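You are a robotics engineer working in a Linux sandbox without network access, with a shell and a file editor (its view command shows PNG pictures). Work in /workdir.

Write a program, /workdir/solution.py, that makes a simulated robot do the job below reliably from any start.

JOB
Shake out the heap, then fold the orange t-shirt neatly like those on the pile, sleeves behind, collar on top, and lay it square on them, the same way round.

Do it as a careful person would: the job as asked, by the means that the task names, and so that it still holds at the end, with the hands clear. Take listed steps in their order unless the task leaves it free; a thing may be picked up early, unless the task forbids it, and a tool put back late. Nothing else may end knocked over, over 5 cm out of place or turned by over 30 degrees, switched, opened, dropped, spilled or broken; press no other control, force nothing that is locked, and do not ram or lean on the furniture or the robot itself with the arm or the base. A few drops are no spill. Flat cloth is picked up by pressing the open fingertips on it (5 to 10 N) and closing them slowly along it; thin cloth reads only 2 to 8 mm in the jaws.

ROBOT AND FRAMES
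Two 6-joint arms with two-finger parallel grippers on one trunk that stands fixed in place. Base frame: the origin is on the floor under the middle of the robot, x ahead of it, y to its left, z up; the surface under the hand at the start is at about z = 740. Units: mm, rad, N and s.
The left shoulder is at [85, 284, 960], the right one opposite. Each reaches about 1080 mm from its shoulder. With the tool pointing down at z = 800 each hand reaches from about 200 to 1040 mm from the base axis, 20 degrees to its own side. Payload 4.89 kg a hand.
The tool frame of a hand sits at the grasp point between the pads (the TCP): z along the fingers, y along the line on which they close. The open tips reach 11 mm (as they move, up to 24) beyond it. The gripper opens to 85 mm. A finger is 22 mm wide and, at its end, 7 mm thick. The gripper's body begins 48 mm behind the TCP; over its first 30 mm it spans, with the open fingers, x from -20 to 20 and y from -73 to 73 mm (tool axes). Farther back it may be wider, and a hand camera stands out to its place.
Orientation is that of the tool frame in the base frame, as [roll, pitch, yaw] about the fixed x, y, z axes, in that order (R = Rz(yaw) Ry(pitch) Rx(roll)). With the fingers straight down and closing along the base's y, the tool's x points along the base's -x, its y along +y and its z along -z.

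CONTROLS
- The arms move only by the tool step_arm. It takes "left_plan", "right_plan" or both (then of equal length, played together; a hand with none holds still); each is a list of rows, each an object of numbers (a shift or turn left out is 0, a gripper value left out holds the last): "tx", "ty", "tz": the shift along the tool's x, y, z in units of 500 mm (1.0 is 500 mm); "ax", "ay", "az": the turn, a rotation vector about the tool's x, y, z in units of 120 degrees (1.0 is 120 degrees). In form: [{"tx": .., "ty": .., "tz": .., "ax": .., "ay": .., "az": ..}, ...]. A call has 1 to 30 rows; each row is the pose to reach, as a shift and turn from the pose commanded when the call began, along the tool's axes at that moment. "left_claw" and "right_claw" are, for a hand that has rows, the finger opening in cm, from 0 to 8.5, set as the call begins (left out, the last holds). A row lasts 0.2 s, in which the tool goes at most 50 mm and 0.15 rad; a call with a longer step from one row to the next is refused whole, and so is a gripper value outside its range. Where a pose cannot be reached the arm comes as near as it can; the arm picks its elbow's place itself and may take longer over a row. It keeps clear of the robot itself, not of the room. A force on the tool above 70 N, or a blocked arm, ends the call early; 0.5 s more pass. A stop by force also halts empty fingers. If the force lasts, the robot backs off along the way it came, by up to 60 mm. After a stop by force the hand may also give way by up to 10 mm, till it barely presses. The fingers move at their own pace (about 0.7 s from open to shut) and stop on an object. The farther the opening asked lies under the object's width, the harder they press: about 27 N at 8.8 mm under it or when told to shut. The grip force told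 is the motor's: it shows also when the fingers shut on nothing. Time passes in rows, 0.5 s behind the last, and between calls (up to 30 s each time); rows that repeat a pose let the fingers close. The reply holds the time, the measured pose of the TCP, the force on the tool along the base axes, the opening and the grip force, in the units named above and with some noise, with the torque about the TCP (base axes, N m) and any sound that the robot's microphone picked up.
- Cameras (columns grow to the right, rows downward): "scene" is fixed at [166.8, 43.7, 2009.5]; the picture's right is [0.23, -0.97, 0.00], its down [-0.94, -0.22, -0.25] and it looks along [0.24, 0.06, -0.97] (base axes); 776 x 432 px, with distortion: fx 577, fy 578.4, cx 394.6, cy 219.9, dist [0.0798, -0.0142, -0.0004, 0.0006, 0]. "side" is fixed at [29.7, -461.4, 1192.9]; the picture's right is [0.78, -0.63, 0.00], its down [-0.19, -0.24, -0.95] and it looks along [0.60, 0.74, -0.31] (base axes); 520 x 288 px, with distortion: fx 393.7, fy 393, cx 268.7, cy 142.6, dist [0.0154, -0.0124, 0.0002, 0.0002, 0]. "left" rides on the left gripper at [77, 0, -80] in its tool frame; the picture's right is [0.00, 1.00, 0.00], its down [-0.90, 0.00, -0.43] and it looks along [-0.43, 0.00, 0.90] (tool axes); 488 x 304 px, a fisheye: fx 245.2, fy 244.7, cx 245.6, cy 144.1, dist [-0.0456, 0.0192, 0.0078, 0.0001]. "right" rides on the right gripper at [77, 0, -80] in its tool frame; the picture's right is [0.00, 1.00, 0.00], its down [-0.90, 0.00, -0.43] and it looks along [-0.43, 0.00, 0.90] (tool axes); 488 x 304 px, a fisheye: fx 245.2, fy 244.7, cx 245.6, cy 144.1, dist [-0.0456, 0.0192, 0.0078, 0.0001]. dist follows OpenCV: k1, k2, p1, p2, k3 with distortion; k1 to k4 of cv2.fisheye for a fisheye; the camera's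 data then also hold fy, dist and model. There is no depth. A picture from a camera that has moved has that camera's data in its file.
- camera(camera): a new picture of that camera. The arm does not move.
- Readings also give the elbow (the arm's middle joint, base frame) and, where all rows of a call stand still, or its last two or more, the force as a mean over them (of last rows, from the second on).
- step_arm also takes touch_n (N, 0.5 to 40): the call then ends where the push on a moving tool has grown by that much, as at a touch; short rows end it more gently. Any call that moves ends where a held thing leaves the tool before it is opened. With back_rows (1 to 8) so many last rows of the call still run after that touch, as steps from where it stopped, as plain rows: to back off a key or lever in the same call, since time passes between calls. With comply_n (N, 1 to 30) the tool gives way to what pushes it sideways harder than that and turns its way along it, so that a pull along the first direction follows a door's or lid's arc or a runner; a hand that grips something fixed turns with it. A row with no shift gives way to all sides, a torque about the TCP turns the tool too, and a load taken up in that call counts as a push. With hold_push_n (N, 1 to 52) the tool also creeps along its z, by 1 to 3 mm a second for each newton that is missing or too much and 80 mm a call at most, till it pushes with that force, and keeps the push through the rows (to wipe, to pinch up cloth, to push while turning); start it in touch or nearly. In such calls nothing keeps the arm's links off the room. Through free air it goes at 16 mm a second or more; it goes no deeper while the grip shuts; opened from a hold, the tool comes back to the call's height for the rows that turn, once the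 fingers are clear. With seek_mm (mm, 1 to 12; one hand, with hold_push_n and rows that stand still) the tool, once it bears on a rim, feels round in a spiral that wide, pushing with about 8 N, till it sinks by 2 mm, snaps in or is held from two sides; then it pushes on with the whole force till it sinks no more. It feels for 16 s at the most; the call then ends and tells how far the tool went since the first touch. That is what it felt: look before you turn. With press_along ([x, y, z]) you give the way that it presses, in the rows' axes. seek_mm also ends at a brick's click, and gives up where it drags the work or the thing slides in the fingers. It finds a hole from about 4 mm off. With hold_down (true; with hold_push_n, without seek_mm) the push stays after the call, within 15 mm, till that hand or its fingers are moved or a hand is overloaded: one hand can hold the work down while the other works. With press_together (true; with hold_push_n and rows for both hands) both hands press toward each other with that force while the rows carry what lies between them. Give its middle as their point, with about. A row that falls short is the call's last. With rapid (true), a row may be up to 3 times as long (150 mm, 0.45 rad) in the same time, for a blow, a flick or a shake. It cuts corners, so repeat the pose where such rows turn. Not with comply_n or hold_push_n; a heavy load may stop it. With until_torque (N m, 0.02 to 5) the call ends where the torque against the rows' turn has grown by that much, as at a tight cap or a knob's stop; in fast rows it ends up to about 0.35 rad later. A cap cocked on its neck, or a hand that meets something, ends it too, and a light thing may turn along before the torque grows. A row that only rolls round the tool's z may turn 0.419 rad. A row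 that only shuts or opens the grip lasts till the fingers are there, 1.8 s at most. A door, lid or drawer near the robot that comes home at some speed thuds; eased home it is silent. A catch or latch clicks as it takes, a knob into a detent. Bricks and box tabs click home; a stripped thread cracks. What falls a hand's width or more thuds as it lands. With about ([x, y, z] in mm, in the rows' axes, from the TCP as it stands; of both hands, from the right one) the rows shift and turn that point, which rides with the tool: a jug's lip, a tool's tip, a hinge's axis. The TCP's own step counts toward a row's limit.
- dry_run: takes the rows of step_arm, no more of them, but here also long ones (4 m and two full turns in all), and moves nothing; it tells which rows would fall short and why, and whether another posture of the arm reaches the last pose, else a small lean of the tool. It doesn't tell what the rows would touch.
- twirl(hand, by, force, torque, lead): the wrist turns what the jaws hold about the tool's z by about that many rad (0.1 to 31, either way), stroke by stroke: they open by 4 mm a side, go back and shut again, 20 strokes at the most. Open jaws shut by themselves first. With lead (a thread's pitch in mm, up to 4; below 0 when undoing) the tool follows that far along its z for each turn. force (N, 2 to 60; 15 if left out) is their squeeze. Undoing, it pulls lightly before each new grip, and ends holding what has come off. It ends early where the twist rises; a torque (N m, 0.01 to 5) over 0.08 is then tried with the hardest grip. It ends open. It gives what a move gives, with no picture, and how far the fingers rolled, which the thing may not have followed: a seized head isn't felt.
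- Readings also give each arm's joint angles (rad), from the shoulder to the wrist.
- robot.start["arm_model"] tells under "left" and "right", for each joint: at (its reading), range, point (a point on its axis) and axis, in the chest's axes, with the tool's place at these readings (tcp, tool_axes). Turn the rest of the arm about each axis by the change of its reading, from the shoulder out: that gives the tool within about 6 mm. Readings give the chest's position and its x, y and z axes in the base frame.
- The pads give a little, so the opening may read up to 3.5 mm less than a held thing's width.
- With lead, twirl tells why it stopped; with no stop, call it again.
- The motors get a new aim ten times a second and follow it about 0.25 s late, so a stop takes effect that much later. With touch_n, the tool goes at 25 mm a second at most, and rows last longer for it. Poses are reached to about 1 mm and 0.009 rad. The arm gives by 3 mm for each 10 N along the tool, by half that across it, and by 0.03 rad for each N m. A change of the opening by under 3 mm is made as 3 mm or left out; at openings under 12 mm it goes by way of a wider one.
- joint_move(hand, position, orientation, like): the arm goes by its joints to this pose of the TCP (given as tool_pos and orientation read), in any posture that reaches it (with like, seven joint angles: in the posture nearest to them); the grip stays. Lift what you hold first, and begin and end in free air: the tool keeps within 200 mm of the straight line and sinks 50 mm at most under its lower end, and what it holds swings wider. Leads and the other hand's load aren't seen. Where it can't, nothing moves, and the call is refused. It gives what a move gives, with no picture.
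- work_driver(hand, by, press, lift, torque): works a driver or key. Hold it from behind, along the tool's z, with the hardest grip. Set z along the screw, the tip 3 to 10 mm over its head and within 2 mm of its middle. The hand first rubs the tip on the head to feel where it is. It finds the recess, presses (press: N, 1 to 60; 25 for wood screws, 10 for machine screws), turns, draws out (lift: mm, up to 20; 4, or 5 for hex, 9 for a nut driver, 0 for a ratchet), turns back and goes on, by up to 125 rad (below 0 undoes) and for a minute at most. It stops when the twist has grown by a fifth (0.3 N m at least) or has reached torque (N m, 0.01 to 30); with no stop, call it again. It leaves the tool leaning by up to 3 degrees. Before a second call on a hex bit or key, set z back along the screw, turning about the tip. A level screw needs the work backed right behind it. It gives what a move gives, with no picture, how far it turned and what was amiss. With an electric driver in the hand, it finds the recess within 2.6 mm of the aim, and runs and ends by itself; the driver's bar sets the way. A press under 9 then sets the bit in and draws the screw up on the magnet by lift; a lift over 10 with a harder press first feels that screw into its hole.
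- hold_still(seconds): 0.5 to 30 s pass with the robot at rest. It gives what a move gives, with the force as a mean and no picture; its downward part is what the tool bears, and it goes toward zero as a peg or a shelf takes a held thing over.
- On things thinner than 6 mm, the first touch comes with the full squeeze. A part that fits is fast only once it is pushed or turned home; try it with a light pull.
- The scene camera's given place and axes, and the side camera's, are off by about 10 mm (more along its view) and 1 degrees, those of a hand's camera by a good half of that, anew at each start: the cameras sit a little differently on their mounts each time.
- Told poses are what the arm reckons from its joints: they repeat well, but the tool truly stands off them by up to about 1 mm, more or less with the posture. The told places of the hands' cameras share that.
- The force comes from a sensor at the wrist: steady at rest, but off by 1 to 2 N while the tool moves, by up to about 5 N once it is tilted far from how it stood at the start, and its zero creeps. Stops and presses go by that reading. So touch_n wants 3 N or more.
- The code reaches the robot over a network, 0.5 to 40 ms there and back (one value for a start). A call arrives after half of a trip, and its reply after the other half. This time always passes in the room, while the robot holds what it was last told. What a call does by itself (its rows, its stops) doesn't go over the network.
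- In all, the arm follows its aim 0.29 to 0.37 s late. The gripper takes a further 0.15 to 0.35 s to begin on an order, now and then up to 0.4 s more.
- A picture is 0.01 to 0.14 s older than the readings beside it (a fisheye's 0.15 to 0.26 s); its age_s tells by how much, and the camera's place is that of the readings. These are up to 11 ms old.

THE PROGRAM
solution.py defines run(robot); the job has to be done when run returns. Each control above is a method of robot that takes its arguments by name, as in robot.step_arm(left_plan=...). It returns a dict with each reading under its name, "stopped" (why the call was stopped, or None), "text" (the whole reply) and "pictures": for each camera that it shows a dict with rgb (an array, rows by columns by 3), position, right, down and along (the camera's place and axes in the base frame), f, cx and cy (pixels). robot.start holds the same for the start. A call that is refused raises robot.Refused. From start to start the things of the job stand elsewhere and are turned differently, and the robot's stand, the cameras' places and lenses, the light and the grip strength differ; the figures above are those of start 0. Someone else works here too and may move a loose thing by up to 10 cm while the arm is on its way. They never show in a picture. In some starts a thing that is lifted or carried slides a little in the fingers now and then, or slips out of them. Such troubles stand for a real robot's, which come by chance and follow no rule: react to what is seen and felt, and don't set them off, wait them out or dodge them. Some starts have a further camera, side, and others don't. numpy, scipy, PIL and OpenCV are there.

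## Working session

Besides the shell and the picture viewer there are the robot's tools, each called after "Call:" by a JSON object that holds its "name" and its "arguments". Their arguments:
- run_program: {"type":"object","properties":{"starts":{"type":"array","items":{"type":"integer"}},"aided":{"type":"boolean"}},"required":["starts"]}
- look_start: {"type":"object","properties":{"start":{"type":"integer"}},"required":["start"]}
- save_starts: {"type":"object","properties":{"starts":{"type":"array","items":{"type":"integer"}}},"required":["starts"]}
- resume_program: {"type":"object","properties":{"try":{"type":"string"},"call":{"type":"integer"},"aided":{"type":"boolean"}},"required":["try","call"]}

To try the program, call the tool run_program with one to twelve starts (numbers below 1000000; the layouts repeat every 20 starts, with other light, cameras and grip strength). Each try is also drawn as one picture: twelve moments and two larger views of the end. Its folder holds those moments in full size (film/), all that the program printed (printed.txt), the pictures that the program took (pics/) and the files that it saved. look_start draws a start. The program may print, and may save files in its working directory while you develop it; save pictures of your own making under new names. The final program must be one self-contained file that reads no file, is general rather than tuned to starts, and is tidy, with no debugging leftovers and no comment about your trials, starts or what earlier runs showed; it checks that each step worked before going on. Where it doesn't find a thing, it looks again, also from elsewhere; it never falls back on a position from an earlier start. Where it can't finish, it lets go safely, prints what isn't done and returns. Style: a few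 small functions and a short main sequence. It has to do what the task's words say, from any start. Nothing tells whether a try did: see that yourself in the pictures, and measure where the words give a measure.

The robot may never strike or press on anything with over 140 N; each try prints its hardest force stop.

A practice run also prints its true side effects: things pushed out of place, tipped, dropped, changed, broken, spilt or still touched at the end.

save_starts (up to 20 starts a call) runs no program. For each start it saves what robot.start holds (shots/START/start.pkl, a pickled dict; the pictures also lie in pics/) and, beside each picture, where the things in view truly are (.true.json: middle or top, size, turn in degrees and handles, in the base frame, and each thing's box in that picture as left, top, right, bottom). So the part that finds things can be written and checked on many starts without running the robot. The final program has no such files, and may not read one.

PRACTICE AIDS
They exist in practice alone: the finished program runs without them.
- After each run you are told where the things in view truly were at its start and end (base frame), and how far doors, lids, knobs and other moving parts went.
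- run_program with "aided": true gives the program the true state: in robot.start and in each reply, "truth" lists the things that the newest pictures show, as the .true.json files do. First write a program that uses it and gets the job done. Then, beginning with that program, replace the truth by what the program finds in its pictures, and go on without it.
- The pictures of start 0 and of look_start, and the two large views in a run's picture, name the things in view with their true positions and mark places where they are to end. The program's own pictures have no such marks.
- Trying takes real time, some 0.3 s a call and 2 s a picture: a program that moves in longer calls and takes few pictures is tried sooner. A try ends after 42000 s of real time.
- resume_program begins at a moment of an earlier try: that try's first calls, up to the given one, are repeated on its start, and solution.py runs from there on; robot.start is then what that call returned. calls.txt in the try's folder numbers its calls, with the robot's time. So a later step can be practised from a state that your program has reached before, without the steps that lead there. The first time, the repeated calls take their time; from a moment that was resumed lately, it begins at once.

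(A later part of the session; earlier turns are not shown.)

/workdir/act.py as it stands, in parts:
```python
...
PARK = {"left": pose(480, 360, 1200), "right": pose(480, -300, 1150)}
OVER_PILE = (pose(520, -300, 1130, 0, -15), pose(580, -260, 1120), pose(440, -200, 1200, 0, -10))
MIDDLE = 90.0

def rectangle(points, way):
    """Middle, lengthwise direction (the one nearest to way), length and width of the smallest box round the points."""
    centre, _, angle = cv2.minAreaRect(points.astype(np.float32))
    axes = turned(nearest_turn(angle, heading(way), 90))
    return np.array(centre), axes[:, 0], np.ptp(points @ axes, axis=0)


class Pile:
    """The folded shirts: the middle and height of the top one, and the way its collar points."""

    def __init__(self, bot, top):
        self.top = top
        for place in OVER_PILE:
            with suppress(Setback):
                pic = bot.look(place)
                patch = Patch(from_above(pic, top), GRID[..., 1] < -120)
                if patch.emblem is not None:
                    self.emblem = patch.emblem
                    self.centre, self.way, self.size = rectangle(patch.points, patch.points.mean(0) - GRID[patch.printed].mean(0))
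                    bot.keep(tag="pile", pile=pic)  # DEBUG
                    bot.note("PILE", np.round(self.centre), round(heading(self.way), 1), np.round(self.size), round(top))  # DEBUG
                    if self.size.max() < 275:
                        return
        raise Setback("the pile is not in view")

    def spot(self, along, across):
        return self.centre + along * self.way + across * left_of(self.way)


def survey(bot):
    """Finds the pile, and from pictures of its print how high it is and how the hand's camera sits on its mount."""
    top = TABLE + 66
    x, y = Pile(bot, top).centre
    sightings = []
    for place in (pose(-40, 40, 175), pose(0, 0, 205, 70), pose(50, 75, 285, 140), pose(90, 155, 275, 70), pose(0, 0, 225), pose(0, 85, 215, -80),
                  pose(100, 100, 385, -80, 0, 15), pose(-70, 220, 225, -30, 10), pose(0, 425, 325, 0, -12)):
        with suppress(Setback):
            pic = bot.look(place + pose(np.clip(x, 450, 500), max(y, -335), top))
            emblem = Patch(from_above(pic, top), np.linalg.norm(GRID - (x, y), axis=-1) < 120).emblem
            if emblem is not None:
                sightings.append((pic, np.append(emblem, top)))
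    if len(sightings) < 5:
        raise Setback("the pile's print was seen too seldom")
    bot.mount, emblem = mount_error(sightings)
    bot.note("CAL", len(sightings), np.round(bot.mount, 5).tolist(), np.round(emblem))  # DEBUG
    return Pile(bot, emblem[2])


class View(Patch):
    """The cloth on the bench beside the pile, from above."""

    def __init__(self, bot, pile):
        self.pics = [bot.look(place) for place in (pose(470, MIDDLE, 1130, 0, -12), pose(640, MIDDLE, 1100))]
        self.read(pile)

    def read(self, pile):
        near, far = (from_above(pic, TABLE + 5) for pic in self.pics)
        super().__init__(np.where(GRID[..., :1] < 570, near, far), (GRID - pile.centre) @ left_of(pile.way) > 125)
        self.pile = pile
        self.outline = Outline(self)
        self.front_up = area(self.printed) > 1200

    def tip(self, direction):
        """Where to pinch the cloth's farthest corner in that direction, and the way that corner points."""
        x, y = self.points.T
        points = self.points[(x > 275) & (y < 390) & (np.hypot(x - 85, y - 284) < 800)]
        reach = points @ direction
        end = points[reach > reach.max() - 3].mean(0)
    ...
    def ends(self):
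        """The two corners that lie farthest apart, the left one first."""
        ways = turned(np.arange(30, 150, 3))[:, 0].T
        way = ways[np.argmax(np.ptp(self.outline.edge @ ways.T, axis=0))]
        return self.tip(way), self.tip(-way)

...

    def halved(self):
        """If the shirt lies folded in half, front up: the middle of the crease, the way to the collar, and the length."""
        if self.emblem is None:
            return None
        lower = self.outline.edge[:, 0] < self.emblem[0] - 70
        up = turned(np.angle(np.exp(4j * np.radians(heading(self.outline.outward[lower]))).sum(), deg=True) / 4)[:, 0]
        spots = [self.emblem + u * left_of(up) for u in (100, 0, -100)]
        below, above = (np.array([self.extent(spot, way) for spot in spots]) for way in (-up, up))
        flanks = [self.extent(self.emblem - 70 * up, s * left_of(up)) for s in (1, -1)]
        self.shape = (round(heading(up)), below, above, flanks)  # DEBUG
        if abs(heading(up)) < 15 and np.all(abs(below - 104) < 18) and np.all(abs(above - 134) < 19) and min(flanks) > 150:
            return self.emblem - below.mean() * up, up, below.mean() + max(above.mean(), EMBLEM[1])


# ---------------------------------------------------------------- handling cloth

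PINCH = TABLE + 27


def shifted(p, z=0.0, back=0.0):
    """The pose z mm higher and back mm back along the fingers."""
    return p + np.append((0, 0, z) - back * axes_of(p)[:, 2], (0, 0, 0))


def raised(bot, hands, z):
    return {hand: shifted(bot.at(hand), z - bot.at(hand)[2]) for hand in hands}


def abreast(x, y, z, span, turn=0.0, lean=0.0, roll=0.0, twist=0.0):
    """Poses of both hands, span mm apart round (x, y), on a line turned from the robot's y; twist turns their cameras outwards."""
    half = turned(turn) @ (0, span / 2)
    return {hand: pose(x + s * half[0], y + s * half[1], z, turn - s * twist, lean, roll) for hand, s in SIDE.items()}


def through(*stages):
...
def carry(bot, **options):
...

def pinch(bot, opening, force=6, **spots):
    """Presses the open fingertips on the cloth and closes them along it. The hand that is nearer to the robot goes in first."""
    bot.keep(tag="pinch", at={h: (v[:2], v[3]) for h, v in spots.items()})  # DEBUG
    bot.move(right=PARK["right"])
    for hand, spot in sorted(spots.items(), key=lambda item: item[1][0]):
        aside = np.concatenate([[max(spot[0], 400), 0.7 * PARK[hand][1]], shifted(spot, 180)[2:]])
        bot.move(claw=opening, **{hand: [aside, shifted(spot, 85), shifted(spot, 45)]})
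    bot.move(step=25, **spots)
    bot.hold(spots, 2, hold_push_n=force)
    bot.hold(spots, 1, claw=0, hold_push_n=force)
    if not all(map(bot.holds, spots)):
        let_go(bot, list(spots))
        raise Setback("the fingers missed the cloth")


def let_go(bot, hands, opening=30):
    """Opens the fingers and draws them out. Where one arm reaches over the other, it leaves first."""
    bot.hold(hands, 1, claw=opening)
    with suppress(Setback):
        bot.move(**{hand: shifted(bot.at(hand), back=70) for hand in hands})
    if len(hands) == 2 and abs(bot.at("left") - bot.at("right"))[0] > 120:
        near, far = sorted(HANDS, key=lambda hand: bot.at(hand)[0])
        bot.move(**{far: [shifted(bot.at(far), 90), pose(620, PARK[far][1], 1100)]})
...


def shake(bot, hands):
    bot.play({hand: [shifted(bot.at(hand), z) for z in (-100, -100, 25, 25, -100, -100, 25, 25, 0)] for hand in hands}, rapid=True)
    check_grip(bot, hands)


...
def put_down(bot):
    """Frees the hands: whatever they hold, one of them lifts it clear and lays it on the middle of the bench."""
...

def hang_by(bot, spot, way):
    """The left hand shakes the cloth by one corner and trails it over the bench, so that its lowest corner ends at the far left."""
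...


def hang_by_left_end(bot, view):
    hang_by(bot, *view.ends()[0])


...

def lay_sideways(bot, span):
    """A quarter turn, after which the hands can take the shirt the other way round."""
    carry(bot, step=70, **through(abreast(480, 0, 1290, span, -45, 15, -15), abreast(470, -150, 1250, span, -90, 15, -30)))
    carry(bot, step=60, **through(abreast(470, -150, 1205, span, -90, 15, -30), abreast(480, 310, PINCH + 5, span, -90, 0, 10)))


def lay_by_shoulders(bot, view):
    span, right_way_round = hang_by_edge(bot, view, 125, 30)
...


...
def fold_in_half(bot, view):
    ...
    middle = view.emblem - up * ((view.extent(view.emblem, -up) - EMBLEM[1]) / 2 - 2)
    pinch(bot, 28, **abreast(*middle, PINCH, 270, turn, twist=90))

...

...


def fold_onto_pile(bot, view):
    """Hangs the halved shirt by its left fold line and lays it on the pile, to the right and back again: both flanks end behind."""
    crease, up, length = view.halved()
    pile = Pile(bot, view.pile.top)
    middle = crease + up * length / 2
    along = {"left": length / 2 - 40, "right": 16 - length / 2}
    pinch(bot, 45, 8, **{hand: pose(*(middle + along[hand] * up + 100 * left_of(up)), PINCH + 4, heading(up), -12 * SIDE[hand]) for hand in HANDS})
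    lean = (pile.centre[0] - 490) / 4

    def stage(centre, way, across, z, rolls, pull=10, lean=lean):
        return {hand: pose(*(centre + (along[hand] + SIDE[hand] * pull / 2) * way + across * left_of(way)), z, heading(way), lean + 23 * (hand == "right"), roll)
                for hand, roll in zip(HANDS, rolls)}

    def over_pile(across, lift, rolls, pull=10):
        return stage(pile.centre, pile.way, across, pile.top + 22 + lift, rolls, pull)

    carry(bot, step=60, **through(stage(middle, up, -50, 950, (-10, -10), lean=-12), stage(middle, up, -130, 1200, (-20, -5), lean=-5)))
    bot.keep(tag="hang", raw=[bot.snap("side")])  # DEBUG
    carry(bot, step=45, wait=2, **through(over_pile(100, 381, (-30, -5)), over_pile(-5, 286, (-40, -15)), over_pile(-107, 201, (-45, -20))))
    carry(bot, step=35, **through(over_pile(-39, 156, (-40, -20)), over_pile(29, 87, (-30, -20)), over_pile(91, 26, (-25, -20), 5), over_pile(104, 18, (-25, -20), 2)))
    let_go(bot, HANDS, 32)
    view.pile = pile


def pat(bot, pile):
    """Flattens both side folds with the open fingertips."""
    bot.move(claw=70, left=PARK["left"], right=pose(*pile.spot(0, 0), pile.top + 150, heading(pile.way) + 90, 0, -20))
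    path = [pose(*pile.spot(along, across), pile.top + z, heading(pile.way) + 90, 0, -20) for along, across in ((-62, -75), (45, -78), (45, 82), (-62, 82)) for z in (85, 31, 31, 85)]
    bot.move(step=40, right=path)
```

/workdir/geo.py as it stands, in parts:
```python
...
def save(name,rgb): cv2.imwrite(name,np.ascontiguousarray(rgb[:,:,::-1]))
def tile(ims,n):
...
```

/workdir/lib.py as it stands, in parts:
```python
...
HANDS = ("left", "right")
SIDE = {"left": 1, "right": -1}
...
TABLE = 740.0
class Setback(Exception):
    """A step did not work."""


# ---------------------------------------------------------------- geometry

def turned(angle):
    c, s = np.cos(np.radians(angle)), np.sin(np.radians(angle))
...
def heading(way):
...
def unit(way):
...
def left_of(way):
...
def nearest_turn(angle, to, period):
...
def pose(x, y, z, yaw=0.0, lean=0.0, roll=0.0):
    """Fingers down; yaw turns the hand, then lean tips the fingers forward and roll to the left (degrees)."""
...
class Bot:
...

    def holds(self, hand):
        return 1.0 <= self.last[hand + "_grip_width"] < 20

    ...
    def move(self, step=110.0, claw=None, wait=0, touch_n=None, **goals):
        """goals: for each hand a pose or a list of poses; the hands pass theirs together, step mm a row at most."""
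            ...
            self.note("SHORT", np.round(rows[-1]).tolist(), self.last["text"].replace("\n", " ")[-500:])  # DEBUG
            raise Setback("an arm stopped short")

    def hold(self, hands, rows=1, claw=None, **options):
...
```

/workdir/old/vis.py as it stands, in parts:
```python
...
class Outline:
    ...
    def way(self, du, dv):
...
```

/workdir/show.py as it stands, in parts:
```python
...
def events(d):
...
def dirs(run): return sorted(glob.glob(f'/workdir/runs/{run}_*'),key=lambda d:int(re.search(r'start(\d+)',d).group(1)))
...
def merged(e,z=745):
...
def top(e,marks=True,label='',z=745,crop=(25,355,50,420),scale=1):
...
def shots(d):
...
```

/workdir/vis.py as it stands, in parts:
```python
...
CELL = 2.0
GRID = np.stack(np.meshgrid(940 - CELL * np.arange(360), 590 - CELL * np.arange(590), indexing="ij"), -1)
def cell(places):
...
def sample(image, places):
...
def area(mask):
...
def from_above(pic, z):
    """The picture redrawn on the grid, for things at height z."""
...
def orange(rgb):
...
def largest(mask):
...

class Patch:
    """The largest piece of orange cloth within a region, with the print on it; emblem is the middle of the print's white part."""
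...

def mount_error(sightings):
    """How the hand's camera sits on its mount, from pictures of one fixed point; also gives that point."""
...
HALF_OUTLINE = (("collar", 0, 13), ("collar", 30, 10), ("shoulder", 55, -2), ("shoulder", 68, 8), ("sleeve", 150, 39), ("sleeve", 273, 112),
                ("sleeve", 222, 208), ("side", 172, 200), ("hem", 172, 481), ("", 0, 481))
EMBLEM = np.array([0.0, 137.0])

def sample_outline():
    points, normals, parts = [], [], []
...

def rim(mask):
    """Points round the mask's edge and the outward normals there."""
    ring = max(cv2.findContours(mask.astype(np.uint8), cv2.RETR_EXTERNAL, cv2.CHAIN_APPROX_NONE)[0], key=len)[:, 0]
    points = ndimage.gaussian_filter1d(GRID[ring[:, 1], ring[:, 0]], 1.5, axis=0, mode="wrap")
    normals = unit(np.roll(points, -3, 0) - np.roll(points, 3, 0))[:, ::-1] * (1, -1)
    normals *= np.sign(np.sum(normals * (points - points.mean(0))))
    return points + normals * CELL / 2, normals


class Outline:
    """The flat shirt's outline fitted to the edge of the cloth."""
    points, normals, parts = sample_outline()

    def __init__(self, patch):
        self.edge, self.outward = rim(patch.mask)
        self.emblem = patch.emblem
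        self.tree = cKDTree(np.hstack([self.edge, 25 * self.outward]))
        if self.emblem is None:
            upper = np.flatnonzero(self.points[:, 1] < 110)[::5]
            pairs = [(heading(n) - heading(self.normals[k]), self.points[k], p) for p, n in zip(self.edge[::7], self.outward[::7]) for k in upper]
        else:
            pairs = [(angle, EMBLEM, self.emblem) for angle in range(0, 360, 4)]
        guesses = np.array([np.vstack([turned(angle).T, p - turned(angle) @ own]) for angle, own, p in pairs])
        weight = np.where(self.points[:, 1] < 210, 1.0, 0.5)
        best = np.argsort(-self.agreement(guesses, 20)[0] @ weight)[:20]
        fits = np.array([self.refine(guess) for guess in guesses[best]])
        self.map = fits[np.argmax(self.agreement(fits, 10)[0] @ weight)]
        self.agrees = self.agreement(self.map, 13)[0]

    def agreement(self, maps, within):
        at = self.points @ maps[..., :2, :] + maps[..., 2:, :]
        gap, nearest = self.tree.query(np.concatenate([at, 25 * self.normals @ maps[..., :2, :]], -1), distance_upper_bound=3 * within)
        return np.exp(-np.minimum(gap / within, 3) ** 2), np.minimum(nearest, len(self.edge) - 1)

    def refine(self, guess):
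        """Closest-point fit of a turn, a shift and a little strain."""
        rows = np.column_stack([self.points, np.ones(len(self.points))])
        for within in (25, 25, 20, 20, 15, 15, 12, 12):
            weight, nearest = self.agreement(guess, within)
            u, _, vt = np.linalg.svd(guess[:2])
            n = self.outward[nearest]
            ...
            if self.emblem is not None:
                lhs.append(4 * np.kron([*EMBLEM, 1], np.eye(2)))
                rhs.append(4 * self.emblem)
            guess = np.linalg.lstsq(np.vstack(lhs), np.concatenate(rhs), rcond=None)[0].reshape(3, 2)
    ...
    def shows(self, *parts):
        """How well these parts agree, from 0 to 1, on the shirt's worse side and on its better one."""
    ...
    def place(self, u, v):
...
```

```bash
cd /workdir && mkdir -p old/v023 && cp lib.py vis.py act.py main.py e_head.py old/v023/ && python - <<'E'
s=open('vis.py').read()
a=s.index('class Patch:'); b=s.index('def mount_error')
s=s[:a]+'''def rim(mask):
    """Points round the mask's edge and the outward normals there."""
    ring = max(cv2.findContours(mask.astype(np.uint8), cv2.RETR_EXTERNAL, cv2.CHAIN_APPROX_NONE)[0], key=len)[:, 0]
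    points = ndimage.gaussian_filter1d(GRID[ring[:, 1], ring[:, 0]], 1.5, axis=0, mode="wrap")
    normals = unit(np.roll(points, -3, 0) - np.roll(points, 3, 0))[:, ::-1] * (1, -1)
    normals *= np.sign(np.sum(normals * (points - points.mean(0))))
    return points + normals * CELL / 2, normals


def square_to(normals, way):
    """Of the four directions that the edges with these normals mostly face, the one nearest to way."""
    angle = np.angle(np.exp(4j * np.radians(heading(normals))).sum(), deg=True) / 4
    return turned(nearest_turn(angle, heading(way), 90))[:, 0]


class Patch:
    """The largest piece of orange cloth within a region. The print on it is a white emblem with lettering below:
    emblem is the middle of the white part, and up the way from the lettering to it. Either is None if it does not show."""

    def __init__(self, rgb, region=True):
        cloth = orange(rgb) & region
        self.mask = ndimage.binary_fill_holes(largest(cloth))
        if area(self.mask) < 5000:
            raise NotInView("no shirt is in view")
        self.points = GRID[self.mask]
        self.edge, self.outward = rim(self.mask)
        self.depth = np.where(self.mask, ndimage.distance_transform_edt(self.mask) - 0.5, -0.5) * CELL
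        self.printed = self.mask & ~cloth
        white = largest(self.printed & (rgb[..., 2] > 0.9 * np.median(rgb[self.mask, 0])))
        lettering = self.printed & ~ndimage.binary_dilation(white, iterations=4)
        self.emblem = GRID[white].mean(0) if area(white) > 2500 else None
        self.up = unit(self.emblem - np.median(GRID[lettering], 0)) if area(white) > 2500 and area(lettering) > 600 else None
        self.areas = area(white), area(lettering)  # DEBUG

    def covers(self, places):
        return sample(self.depth, places) > 0

    def extent(self, start, way):
        """How far the cloth goes on from start."""
        return np.argmin(self.covers(start + np.arange(500)[:, None] * way))


'''+s[b:]
a=s.index('def rim(mask):',s.index('def sample_outline')); b=s.index('class Outline')
s=s[:a]+s[b:]
s=s.replace('("sleeve", 222, 208), ("side", 172, 200), ("hem"','("sleeve", 222, 208), ("armpit", 172, 200), ("side", 172, 255), ("hem"')
a=s.index('    def __init__(self, patch):'); b=s.index('        guesses = np.array')
s=s[:a]+'''    def __init__(self, patch):
        self.edge, self.outward, self.emblem = patch.edge, patch.outward, patch.emblem
        self.tree = cKDTree(np.hstack([self.edge, 25 * self.outward]))
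        if self.emblem is None:
            anchors = np.flatnonzero(abs(self.points[:, 1] - 285) > 175)[::5]
            pairs = [(heading(n) - heading(self.normals[k]), self.points[k], p) for p, n in zip(self.edge[::7], self.outward[::7]) for k in anchors]
        else:
            angles = np.arange(0, 360, 4) if patch.up is None else heading(patch.up) + 90 + np.arange(-20, 21, 2)
            pairs = [(angle, EMBLEM, self.emblem) for angle in angles]
'''+s[b:]
s=s.replace("lhs.append(4 * np.kron","lhs.append(2 * np.kron").replace("rhs.append(4 * self.emblem)","rhs.append(2 * self.emblem)")
open('vis.py','w').write(s)
s=open('lib.py').read()
s=s.replace('''    """A step did not work."""
''','''    """A step did not work."""


class NotInView(Setback):
    """The cloth that was looked for is not in the picture."""
''')
open('lib.py','w').write(s)
E
cat > t_fit3.py <<'E'
"""refit all stored views; lists scores against truth"""
import sys,time
from show import *
rows=[]
for run in sys.argv[1:]:
    for d in dirs(run):
        for k,e in enumerate(shots(d)):
            if not e.get('truth'): continue
            p=Patch(merged(e),GRID[...,1]>-215)
            if area(p.mask)<66000 or e['tag']=='fold_onto_pile': continue
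            t0=time.process_time(); o=Outline(p); dt=time.process_time()-t0; t=e['truth']
            f=lambda *k:'%2d/%2d'%tuple(np.array(o.shows(*k))*100)
            H=np.array(t['own_corners'])[:2,:2]; P=np.array([o.place(172,481),o.place(-172,481)])
            eh=min(np.linalg.norm(H-P,axis=1).max(),np.linalg.norm(H-P[::-1],axis=1).max())
            en=np.linalg.norm(o.place(0,13)-t['neck'][:2])
            ends=p.covers(np.array([o.place(200,470),o.place(-200,470)]))
            sl=[max(p.extent(o.place(0,v),s*unit(o.map[0])) for v in (80,110,140)) for s in (1,-1)]
            print(f"{d[-14:].split('/')[-1][:3]}.{d.split('start')[1]:>2}.{k+1:<2} {e['tag'][:13]:13} A{area(p.mask)/1000:3.0f} w{p.areas[0]:4.0f} t{p.areas[1]:4.0f} c{f('collar')} s{f('shoulder')} d{f('side')} h{f('hem')} e{ends.sum()} sl{sl[0]},{sl[1]} |neck{en:4.0f} hem{eh:4.0f}")
E
python t_fit3.py 023
```

```text
023. 0.5  hang_by_far_c A116 w3424 t3136 c84/94 s22/97 d 0/89 h 0/ 6 e0 sl270,197 |neck   3 hem 356
023. 0.9  spread_by_end A 74 w   0 t   0 c 0/ 0 s 0/ 1 d 0/ 0 h 0/ 0 e0 sl257,252 |neck 232 hem 525
023. 0.10 hang_by_far_c A 90 w   0 t   0 c 0/ 0 s 0/ 8 d 0/67 h70/81 e0 sl0,0 |neck 149 hem  33
023. 0.11 spread_by_end A 90 w   0 t   0 c 0/ 0 s 0/ 7 d 0/65 h73/88 e0 sl0,0 |neck 152 hem  30
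023. 0.12 hang_by_far_c A 92 w   0 t   0 c 0/ 0 s 0/38 d 0/44 h50/67 e0 sl0,0 |neck 126 hem  68
023. 0.13 hang_by_left_ A 82 w   0 t   0 c 0/ 0 s 0/58 d 0/38 h 0/27 e0 sl0,0 |neck 115 hem 219
023. 1.6  lay_by_should A125 w   0 t   0 c88/91 s93/97 d 0/91 h 0/14 e0 sl262,261 |neck   4 hem 331
023. 1.7  hang_by_far_c A120 w2644 t2560 c 0/ 0 s 7/11 d42/70 h63/82 e0 sl152,134 |neck  91 hem  87
023. 1.12 hang_by_far_c A 67 w   0 t   0 c28/60 s83/93 d 0/ 0 h 0/ 0 e0 sl165,200 |neck  54 hem 413
023. 1.14 hang_by_left_ A 69 w   0 t2940 c45/71 s25/69 d 0/ 0 h 0/ 0 e0 sl231,259 |neck 246 hem 517
023. 2.3  spread_by_end A 67 w   0 t   0 c36/79 s39/84 d 0/ 0 h 0/ 0 e0 sl262,271 |neck 183 hem 424
023. 2.4  lay_by_should A110 w2264 t   0 c62/67 s70/95 d 0/82 h 0/ 0 e0 sl253,250 |neck  19 hem 331
023. 2.5  lay_by_hem    A134 w3668 t2812 c64/70 s56/86 d61/75 h85/95 e0 sl157,178 |neck   9 hem  34
023. 2.6  fold_in_half  A157 w3768 t3052 c90/94 s84/96 d71/96 h85/89 e0 sl199,165 |neck   3 hem  17
023. 3.5  spread_by_end A 74 w   0 t   0 c 0/ 0 s 0/65 d 0/29 h 0/21 e0 sl0,0 |neck 115 hem 169
023. 3.6  hang_by_far_c A 87 w   0 t   0 c 0/ 0 s 0/33 d 0/63 h 8/71 e0 sl0,0 |neck 437 hem 523
023. 3.7  spread_by_end A 70 w   0 t   0 c47/71 s21/71 d 0/ 0 h 0/ 0 e0 sl210,321 |neck 142 hem 426
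023. 3.8  lay_by_should A124 w   0 t   0 c82/93 s90/96 d 0/95 h 0/ 8 e0 sl276,265 |neck   3 hem 337
023. 3.9  lay_by_hem    A137 w2876 t3400 c 0/ 0 s 0/ 0 d81/88 h77/92 e0 sl161,169 |neck 101 hem  36
023. 3.10 lay_by_should A164 w4176 t2992 c86/90 s93/95 d42/75 h71/84 e0 sl212,207 |neck   6 hem  78
023. 3.11 fold_in_half  A148 w3932 t3416 c88/93 s57/57 d94/96 h95/98 e0 sl151,154 |neck   6 hem   8
023. 4.4  lay_by_should A125 w   0 t   0 c87/91 s85/98 d 0/74 h 0/19 e0 sl264,259 |neck   5 hem 310
023. 4.5  lay_by_hem    A130 w3696 t3224 c 5/ 6 s19/38 d78/82 h54/74 e0 sl149,173 |neck  77 hem  58
023. 4.6  lay_by_should A146 w3744 t2708 c31/52 s70/75 d21/36 h61/70 e0 sl186,197 |neck  30 hem 100
023. 4.7  fold_in_half  A156 w4048 t3492 c67/91 s57/89 d92/93 h91/95 e0 sl185,157 |neck   5 hem   7
023. 5.6  lay_by_should A105 w   0 t   0 c77/88 s89/95 d 0/46 h 0/ 0 e0 sl236,258 |neck   6 hem 374
023. 5.7  lay_by_should A128 w2784 t3040 c 0/ 0 s 1/26 d66/68 h56/65 e0 sl148,172 |neck  92 hem  79
023. 5.8  hang_by_far_c A119 w   0 t2604 c 0/ 0 s 0/25 d 3/63 h29/75 e0 sl0,0 |neck  88 hem 131
023. 5.11 lay_by_should A100 w   0 t   0 c88/95 s88/97 d 0/54 h 0/ 0 e0 sl218,261 |neck   9 hem 334
023. 5.12 hang_by_far_c A124 w3816 t2800 c 0/ 0 s 0/12 d 0/90 h48/80 e0 sl137,215 |neck  86 hem  47
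023. 5.13 spread_by_end A 77 w3452 t1780 c90/91 s85/96 d 0/ 1 h 0/ 0 e0 sl263,257 |neck   6 hem 448
023. 5.14 hang_by_far_c A123 w   0 t   0 c 0/ 0 s 0/ 0 d94/97 h93/95 e0 sl0,0 |neck 241 hem  10
023. 6.3  hang_by_left_ A 67 w   0 t   0 c27/77 s 0/90 d 0/ 0 h 0/ 0 e0 sl74,330 |neck 220 hem 402
023. 6.5  spread_by_end A 69 w   0 t   0 c21/68 s60/79 d 0/ 0 h 0/ 0 e0 sl152,311 |neck 193 hem 480
023. 6.6  lay_by_should A 87 w   0 t   0 c 0/ 2 s78/80 d 0/ 0 h 0/ 0 e0 sl247,239 |neck 207 hem 541
023. 6.7  hang_by_far_c A 68 w   0 t   0 c43/78 s 0/83 d 0/ 0 h 0/ 0 e0 sl42,251 |neck 334 hem 497
023. 6.9  hang_by_far_c A 91 w   0 t   0 c 0/ 0 s 0/14 d 0/30 h72/78 e0 sl0,0 |neck 184 hem  35
023. 7.6  lay_by_should A119 w2068 t3512 c93/95 s95/97 d 0/97 h 0/22 e0 sl269,229 |neck   7 hem 349
023. 7.7  fold_in_half  A147 w3304 t2668 c88/92 s62/73 d94/95 h95/96 e0 sl153,169 |neck   2 hem   6
023. 8.3  spread_by_end A 74 w   0 t   0 c 0/44 s 0/85 d 0/25 h 0/ 0 e0 sl262,1 |neck 294 hem 308
023. 8.4  lay_by_should A118 w3936 t3016 c58/61 s86/92 d 0/88 h 0/13 e0 sl250,260 |neck  17 hem 336
023. 8.5  fold_in_half  A140 w3748 t3020 c88/91 s72/80 d80/94 h94/95 e0 sl162,155 |neck   4 hem  16
023. 9.4  spread_by_end A 77 w   0 t   0 c44/57 s64/70 d 0/ 0 h 0/ 0 e0 sl261,255 |neck 216 hem 437
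023. 9.5  lay_by_should A 89 w   0 t   0 c48/60 s75/98 d 0/ 0 h 0/ 0 e0 sl257,90 |neck   6 hem 407
023. 9.6  lay_by_hem    A129 w3800 t3656 c 0/ 0 s 0/ 0 d73/93 h76/95 e0 sl158,152 |neck  91 hem  43
023. 9.7  fold_in_half  A148 w4432 t3840 c61/87 s84/94 d70/92 h92/95 e0 sl192,182 |neck  11 hem  14
023.10.6  lay_by_should A106 w2352 t   0 c56/58 s44/95 d 0/68 h 0/ 0 e0 sl239,255 |neck  19 hem 358
023.10.7  lay_by_hem    A139 w3456 t2460 c72/76 s27/92 d82/88 h94/95 e0 sl137,173 |neck   4 hem  34
023.10.8  fold_in_half  A167 w3672 t2552 c89/94 s92/97 d91/97 h93/94 e0 sl197,209 |neck   3 hem  12
023.11.3  hang_by_left_ A 78 w   0 t   0 c 0/ 1 s49/84 d 0/ 7 h 0/ 0 e0 sl159,291 |neck 302 hem 421
023.11.6  lay_by_should A103 w   0 t   0 c59/61 s80/88 d 0/66 h 0/ 0 e0 sl210,269 |neck   9 hem 299
023.11.7  hang_by_far_c A133 w3624 t2208 c22/30 s42/47 d74/81 h69/71 e0 sl150,217 |neck  82 hem  75
023.11.8  spread_by_end A 68 w3640 t2828 c 0/ 0 s 0/ 0 d 0/ 0 h 0/ 0 e0 sl232,271 |neck  35 hem 393
023.11.9  hang_by_far_c A125 w   0 t   0 c 0/ 0 s 0/ 0 d95/97 h91/94 e0 sl0,0 |neck 266 hem   8
023.11.10 spread_by_end A 81 w   0 t   0 c 0/ 0 s 0/61 d 0/ 1 h 0/43 e0 sl0,0 |neck 127 hem 239
023.11.11 lay_by_should A113 w3796 t   0 c91/95 s93/93 d 0/76 h 0/16 e0 sl243,270 |neck   3 hem 318
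023.11.12 lay_by_should A145 w3712 t2640 c78/88 s68/77 d67/89 h92/93 e0 sl184,153 |neck   6 hem   8
023.11.13 lay_by_hem    A135 w3688 t2480 c61/81 s58/64 d81/92 h95/97 e0 sl161,140 |neck   9 hem   6
023.11.14 fold_in_half  A164 w4196 t2824 c92/96 s88/92 d97/97 h96/97 e0 sl207,180 |neck   1 hem   6
```

```bash
cd /workdir && python - <<'E'
from show import *
ims=[]
for s,k in ((9,6),(9,7),(9,8),(7,7),(7,8),(8,5),(4,6),(4,7),(3,10),(3,11),(11,14),(10,8)):
    e=shots(f'runs/023_start{s}')[k-1]
    ims.append(top(e,label=f'{s}.{k} '+e['tag'],scale=1.25,crop=(45,345,100,400)))
save('view/a.png',tile(ims,4))
E
```

```text
(no output)
```

View /workdir/view/a.png

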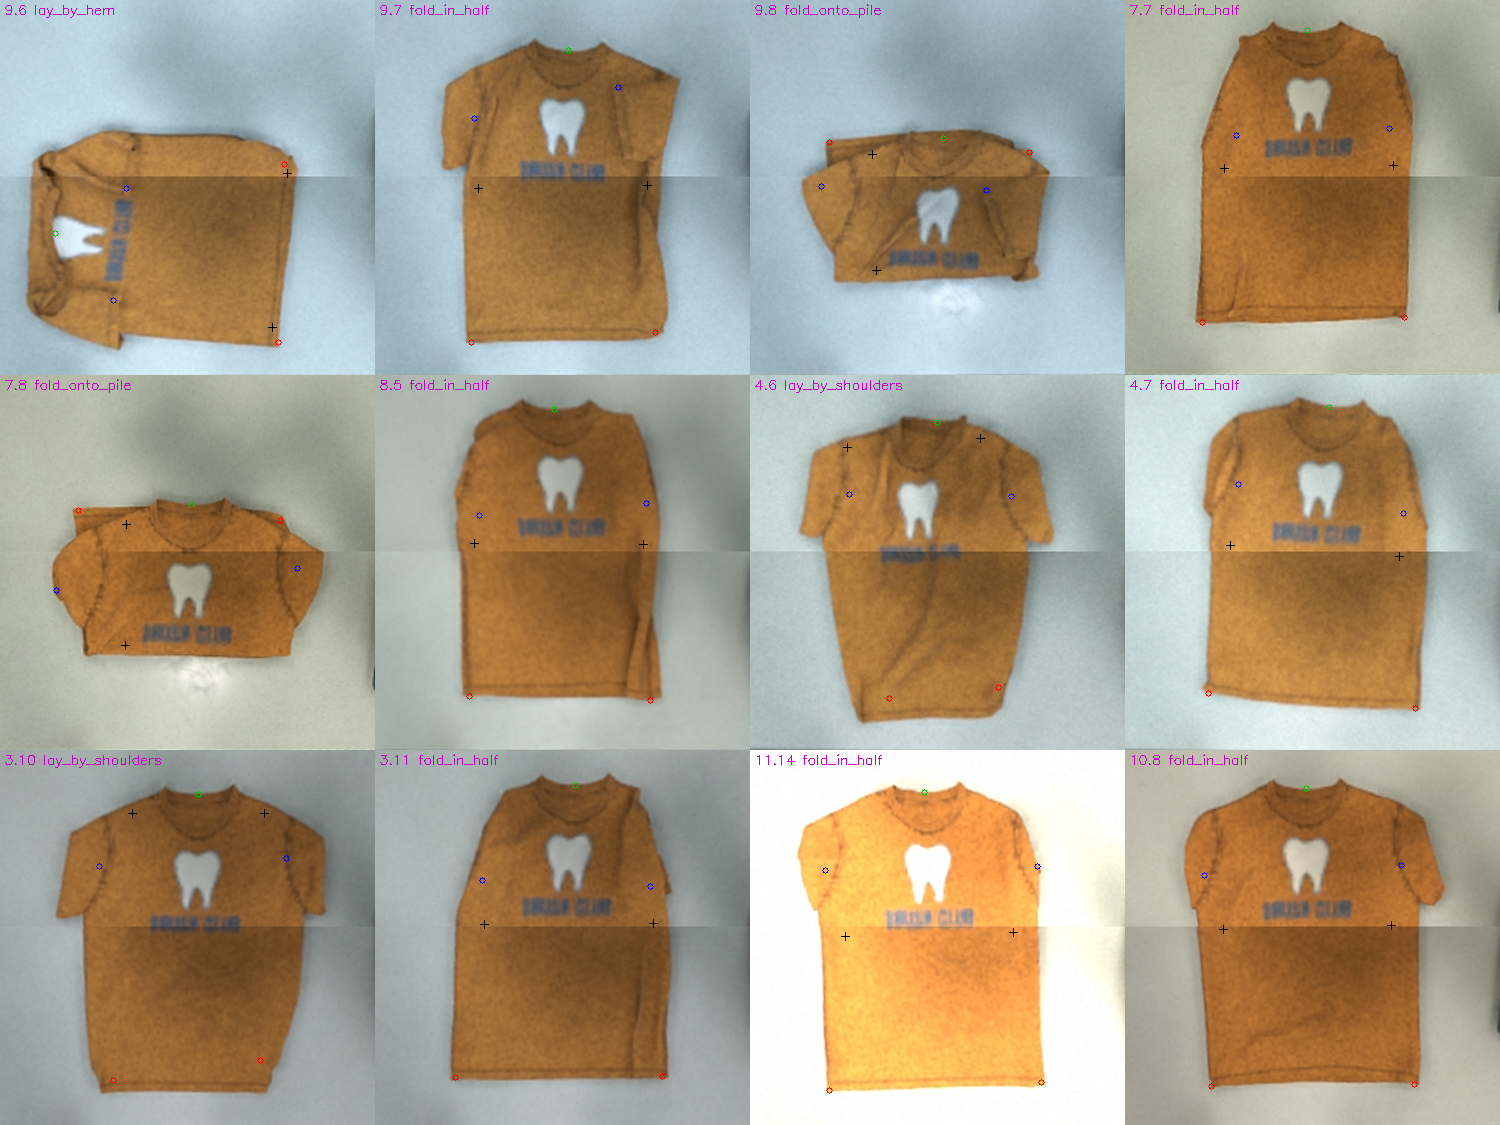

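```bash
cd /workdir && python - <<'E'
s=open('act.py').read()
def rep(a,b,new):
    global s
    i=s.index(a); j=s.index(b,i) if b else len(s); s=s[:i]+new+s[j:]
rep('def rectangle','def survey','''class Pile:
    """The folded shirts: the middle, size and height of the top one, and the way its collar points."""

    def __init__(self, bot, top):
        self.top = top
        for place in OVER_PILE:
            with suppress(Setback):
                pic = bot.look(place)
                patch = Patch(from_above(pic, top), GRID[..., 1] < -120)
                if patch.up is not None:
                    self.way = square_to(patch.outward, patch.up)
                    self.axes = turned(heading(self.way))
                    low, high = np.percentile(patch.edge @ self.axes, (5, 95), axis=0)
                    self.centre, self.size = self.axes @ (low + high) / 2, high - low
                    bot.keep(tag="pile", pile=pic)  # DEBUG
                    bot.note("PILE", np.round(self.centre), round(heading(self.way), 1), np.round(self.size), round(top))  # DEBUG
                    if self.size.max() < 275:
                        return
        raise Setback("the pile is not in view")

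    def own(self, places):
        """Places as (towards the collar, to the left) from the pile's middle."""
        return (places - self.centre) @ self.axes

    def beyond(self, places):
        return (abs(self.own(places)) - self.size / 2).max(-1)


''')
rep('class View','    def tip','''class View(Patch):
    """The cloth on the bench beside the pile, from above."""

    def __init__(self, pics, pile):
        self.pics = pics  # DEBUG
        near, far = (from_above(pic, TABLE + 5) for pic in pics)
        super().__init__(np.where(GRID[..., :1] < 570, near, far), (pile.own(GRID)[..., 1] > 0) & (pile.beyond(GRID) > 22))
        self.pile = pile
        self.outline = Outline(self)
        self.front_up = area(self.printed) > 1200

''')
s=s.replace("np.ptp(self.outline.edge @ ways.T","np.ptp(self.edge @ ways.T")
rep('    def halved','# -----','''    def halved(self):
        """If the shirt lies folded in half with nothing on its front: the middle of the crease, the way to the collar, and the length."""
        if self.up is None or abs(heading(self.up)) > 20:
            return None
        up = square_to(self.outward[self.edge[:, 0] < self.emblem[0] - 70], self.up)
        spots = [self.emblem + u * left_of(up) for u in (100, 0, -100)]
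        below, above = (np.array([self.extent(spot, way) for spot in spots]) for way in (-up, up))
        flanks = np.array([[self.extent(self.emblem + v * up, s * left_of(up)) for v in (-70, -30, 0, 25, 50)] for s in (1, -1)])
        self.shape = (round(heading(up)), below.tolist(), above.tolist(), flanks[:, 0].tolist(), flanks.max(1).tolist())  # DEBUG
        sleeves_off_front = flanks[:, 0].min() > 150 and flanks.max(1).min() > 185
        if np.all(abs(below - 105) < 18) and np.all(abs(above - 134) < 19) and sleeves_off_front:
            return self.emblem - below.mean() * up, up, below.mean() + max(above.mean(), EMBLEM[1])


def view_bench(bot, pile):
    """None if no cloth is found there, even on a second look."""
    for roll in (0, 25):
        with suppress(NotInView):
            return View([bot.look(pose(470, MIDDLE, 1130, 0, -12, roll)), bot.look(pose(640, MIDDLE, 1100, 0, 0, roll))], pile)


def lies_neatly(bot, pile):
    """Whether nothing sticks out over the pile's edges, and the print lies whole, straight and in the middle."""
    pic = bot.look(OVER_PILE[0])
    patch = Patch(from_above(pic, pile.top + 20))
    if patch.up is None:
        return False
    along, across = pile.own(patch.emblem)
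    collar = pile.own(patch.emblem + EMBLEM[1] * patch.up)[1]
    bot.note("NEAT", np.round([pile.beyond(patch.edge).max(), along, across, collar, *patch.areas]).tolist(), np.round([pile.own(patch.edge).max(0) - pile.size / 2, -pile.own(patch.edge).min(0) - pile.size / 2]).tolist())  # DEBUG
    return pile.beyond(patch.edge).max() < 23 and abs(along + 16) < 20 and abs(across) < 17 and abs(collar) < 25


''')
rep('def pinch','def let_go','''def press_and_close(bot, hands, force):
    bot.hold(hands, 2, hold_push_n=force)
    bot.hold(hands, 1, claw=0, hold_push_n=force)


def pinch(bot, opening, force=6, least=1.8, **spots):
    """Presses the open fingertips on the cloth and closes them along it, on least mm or more. The nearer hand goes in first."""
    bot.keep(tag="pinch", at={h: (v[:2], v[3]) for h, v in spots.items()})  # DEBUG
    bot.move(right=PARK["right"])
    for hand, spot in sorted(spots.items(), key=lambda item: item[1][0]):
        aside = np.concatenate([[max(spot[0], 400), 0.7 * PARK[hand][1]], shifted(spot, 180)[2:]])
        bot.move(claw=opening, **{hand: [aside, shifted(spot, 85), shifted(spot, 45)]})
    bot.move(step=25, **spots)
    press_and_close(bot, spots, force)
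    if not all(bot.holds(hand, least) for hand in spots):
        let_go(bot, list(spots), opening)
        raise Setback("the fingers caught too little cloth")


''')
s=s.replace("for z in (-100, -100, 25, 25, -100, -100, 25, 25, 0)","for z in (-90, -90, 20, 20, -90, -90, 20, 20, 0)")
rep('def hang_by(','def hang_by_left_end','''def shake_and_trail(bot):
    """The left hand shakes the cloth and trails it over the bench, so that its lowest corner ends at the far left."""
    carry(bot, **through(raised(bot, ["left"], 950), {"left": pose(640, 340, 1410, -90, 45)}))
    shake(bot, ["left"])
    carry(bot, step=70, left=[pose(690, 360, 1350, -95, 40), pose(510, 95, 1125, -105, 20), pose(345, -135, PINCH + 8, -120)])
    let_go(bot, ["left"])


def lift_heap(bot, view):
    """Closes the fingers on the top of the heap, lower each time until they hold."""
    x, y = np.clip(view.points.mean(0), (280, -200), (780, 380))
    bot.move(right=PARK["right"])
    bot.move(claw=35, left=[pose(x, y, TABLE + 250, -90), pose(x, y, TABLE + 130, -90)])
    for height in (66, 48, 32):
        bot.move(step=25, claw=35, wait=2, left=pose(x, y, TABLE + height, -90))
        bot.hold(["left"], 1, claw=0)
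        if bot.holds("left", 1.8):
            return shake_and_trail(bot)
    raise Setback("the fingers missed the heap")


def hang_by(bot, spot, way):
    pinch(bot, 30, left=pose(*spot, PINCH, across("left", way, -90)))
    shake_and_trail(bot)


''')
rep('def lay_sideways','def lay_by_shoulders','''def lay_sideways(bot, span):
    """A quarter turn, after which the hands can take the shirt the other way round."""
    carry(bot, step=70, wait=4, **through(abreast(480, 0, 1320, span, -45, 15, -15), abreast(470, -130, 1290, span, -90, 15, -30)))
    carry(bot, step=60, **through(abreast(470, -115, 1235, span, -90, 15, -30), abreast(480, 360, PINCH + 8, span, -90, 0, 15)))


''')
s=s.replace("pinch(bot, 28, **abreast(*middle, PINCH, 270, turn, twist=90))","pinch(bot, 34, 7, **abreast(*middle, PINCH, 270, turn, twist=90))")
rep('def fold_onto_pile','','''def fold_onto_pile(bot, view):
    """Hangs the halved shirt by its left fold line and lays it on the pile, to the right and back again: both flanks end behind."""
    crease, up, length = view.halved()
    pile = bot.pile = Pile(bot, view.pile.top)
    middle = crease + up * length / 2
    along = {"left": length / 2 - 40, "right": 16 - length / 2}
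    pinch(bot, 45, 8, 4, **{hand: pose(*(middle + along[hand] * up + 103 * left_of(up)), PINCH + 4, heading(up), -12 * SIDE[hand]) for hand in HANDS})
    lean = (pile.centre[0] - 490) / 4

    def stage(centre, way, lean, across, z, rolls, pull=10, skew=0):
        return {hand: pose(*(centre + (along[hand] + s * pull / 2) * way + (across + s * skew) * left_of(way)), z, heading(way), lean + 23 * (s < 0), roll)
                for (hand, s), roll in zip(SIDE.items(), rolls)}

    def over_pile(across, lift, *shape):
        return stage(pile.centre, pile.way, lean, across, pile.top + 22 + lift, *shape)

    carry(bot, step=60, **through(stage(middle, up, -12, -50, 950, (-10, -10)), stage(middle, up, -5, -130, 1200, (-20, -5))))
    carry(bot, step=35, wait=2, **through(over_pile(80, 381, (-30, -5)), over_pile(-28, 286, (-40, -15), 10, 8), over_pile(-112, 210, (-45, -20), 10, 5)))
    carry(bot, step=35, **through(over_pile(-42, 160, (-40, -20)), over_pile(26, 90, (-30, -20)), over_pile(88, 26, (-25, -20), 5), over_pile(101, 18, (-25, -20), 2)))
    let_go(bot, HANDS, 32)
    pat(bot, pile)


def pat(bot, pile):
    """Flattens both side folds with the open fingertips."""
    def over(along, across, z):
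        return pose(*(pile.centre + pile.axes @ (along, across)), pile.top + z, heading(pile.way) + 90, 0, -20)

    bot.move(claw=55, left=PARK["left"], right=over(0, 0, 150))
    for spot in ((55, -80), (-65, -78), (-65, 80), (55, 82)):
        bot.move(step=40, right=[over(*spot, 85), over(*spot, 40)])
        bot.hold(["right"], 3, hold_push_n=8)
        bot.move(step=40, right=over(*spot, 85))


def clear_pile(bot, pile):
    """Takes a shirt that lies badly off the pile again, by a part that hangs over or else by its middle."""
    patch = Patch(from_above(bot.look(OVER_PILE[0]), TABLE + 20))
    beside = GRID[(patch.depth > 15) & (pile.beyond(GRID) > 55) & (GRID[..., 0] > 275) & (GRID[..., 1] > -500)]
    for x, y in [*beside[len(beside) // 2:][:1], pile.centre]:
        spot = pose(x, y, PINCH, 90, 0, np.clip((y + 270) / 5, -40, 0))
        bot.move(claw=40, right=shifted(spot, 130))
        bot.move(step=25, touch_n=4, right=spot)
        press_and_close(bot, ["right"], 6)
        if bot.holds("right"):
            return put_down(bot)
        let_go(bot, ["right"])
    raise Setback("no loose shirt was found on the pile")
''')
s=s.replace("bot.pile = Pile(bot, view.pile.top)","Pile(bot, view.pile.top)").replace("pile = Pile(bot, view.pile.top)","pile = view.pile.find(bot)")
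s=s.replace('''    def __init__(self, bot, top):
        self.top = top
        for place in OVER_PILE:
            with suppress(Setback):
                pic = bot.look(place)
                patch = Patch(from_above(pic, top), GRID[..., 1] < -120)
                if patch.up is not None:
                    self.way = square_to(patch.outward, patch.up)
                    self.axes = turned(heading(self.way))
                    low, high = np.percentile(patch.edge @ self.axes, (5, 95), axis=0)
                    self.centre, self.size = self.axes @ (low + high) / 2, high - low
                    bot.keep(tag="pile", pile=pic)  # DEBUG
                    bot.note("PILE", np.round(self.centre), round(heading(self.way), 1), np.round(self.size), round(top))  # DEBUG
                    if self.size.max() < 275:
                        return
''','''    def __init__(self, top):
        self.top = top

    def find(self, bot):
        for place in OVER_PILE:
            with suppress(Setback):
                pic = bot.look(place)
                patch = Patch(from_above(pic, self.top), GRID[..., 1] < -120)
                if patch.up is None or np.ptp(patch.edge, axis=0).max() > 300:
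                    continue
                self.way = square_to(patch.outward, patch.up)
                self.axes = turned(heading(self.way))
                low, high = np.percentile(patch.edge @ self.axes, (5, 95), axis=0)
                self.centre, self.size = self.axes @ (low + high) / 2, high - low
                bot.keep(tag="pile", pile=pic)  # DEBUG
                bot.note("PILE", np.round(self.centre), round(heading(self.way), 1), np.round(self.size), round(self.top))  # DEBUG
                return self
''').replace("x, y = Pile(bot, top).centre","x, y = Pile(top).find(bot).centre").replace("return Pile(bot, emblem[2])","return Pile(emblem[2]).find(bot)")
open('act.py','w').write(s)
s=open('lib.py').read()
s=s.replace('''    def holds(self, hand):
        return 1.0 <= self''','''    def holds(self, hand, least=1.0):
        return least <= self''').replace('raise Setback("an arm stopped short")','raise Setback(self.last["stopped"] or "an arm stopped short")')
open('lib.py','w').write(s)
E
cat > t_pile.py <<'E'
from show import *
exec(open('act.py').read())
class B:
    def __init__(s,p): s.p=p
    def look(s,_): return s.p
    def keep(s,**k): pass
    def note(s,*a): s.n=a
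for d in dirs(sys.argv[1]):
    ev=events(d); ps=[e for e in ev if e['tag']=='pile']; e=ps[-1]
    top=[x for x in ev if x['tag']=='end'][-1]['pile'][2]
    p=Pile(top).find(B(e['pile'])); out=f"{d[-8:]} size {p.size.round()} top {top:.0f}"
    T=[t for t in e['things'] or [] if t['name'].startswith('folded')]
    if T:
        T.sort(key=lambda t:-t['centre'][2]); t=T[0]; w=turned(t['yaw']+90)
        out+=f" err {((p.centre-t['centre'][:2])@w).round()} yaw {heading(p.way):.1f} true {[x['yaw']+90 for x in T]} up {heading(Patch(from_above(e['pile'],top),GRID[...,1]<-120).up):.1f}"
    en=ev[-1]
    if en['tag']=='end': b=B(en['raw'][0]); b.n=''; out+=f" {lies_neatly(b,p)} {b.n}"
    print(out)
E
python t_pile.py 023
```

```text
3_start0 size [227. 203.] top 806 err [-1. -3.] yaw -1.9 true [-2.0, 0.0, -3.0] up 27.5 False 
3_start1 size [230. 206.] top 806 err [-0. -3.] yaw -3.0 true [-3.0, -1.0, -4.0] up 27.2 False 
3_start2 size [229. 205.] top 803 err [-1. -1.] yaw 1.4 true [2.0, 3.0, 0.0] up 31.3 True ('NEAT', [17.0, -21.0, 13.0, 5.0, 4160.0, 3312.0], [[9.0, 13.0], [17.0, 0.0]])Traceback (most recent call last):
  File "/workdir/t_pile.py", line 11, in <module>
    p=Pile(top).find(B(e['pile'])); out=f"{d[-8:]} size {p.size.round()} top {top:.0f}"
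  File "<string>", line 29, in find
show.Setback: the pile is not in view
```

```bash
cd /workdir && python - <<'E'
from show import *
ims=[]
for s in (0,2,3,6,9,11):
    ev=events(f'runs/023_start{s}'); e=[e for e in ev if e['tag']=='pile'][-1]
    for pic,z in ((e['pile'],806),(ev[-1]['raw'][0],826)):
        rgb=from_above(pic,z); p=Patch(rgb,GRID[...,1]<-120); im=rgb.clip(0,255).astype(np.uint8); m=im.copy(); m[p.printed]=(255,0,255); m[~p.mask]//=3
        r,c=cell(p.points.mean(0)).astype(int)
        ims.append(np.hstack([x[r-70:r+70,c-65:c+65] for x in (im,m)]))
save('view/a.png',cv2.resize(tile(ims,4),None,fx=1.3,fy=1.3))
E
```

```text
(no output)
```

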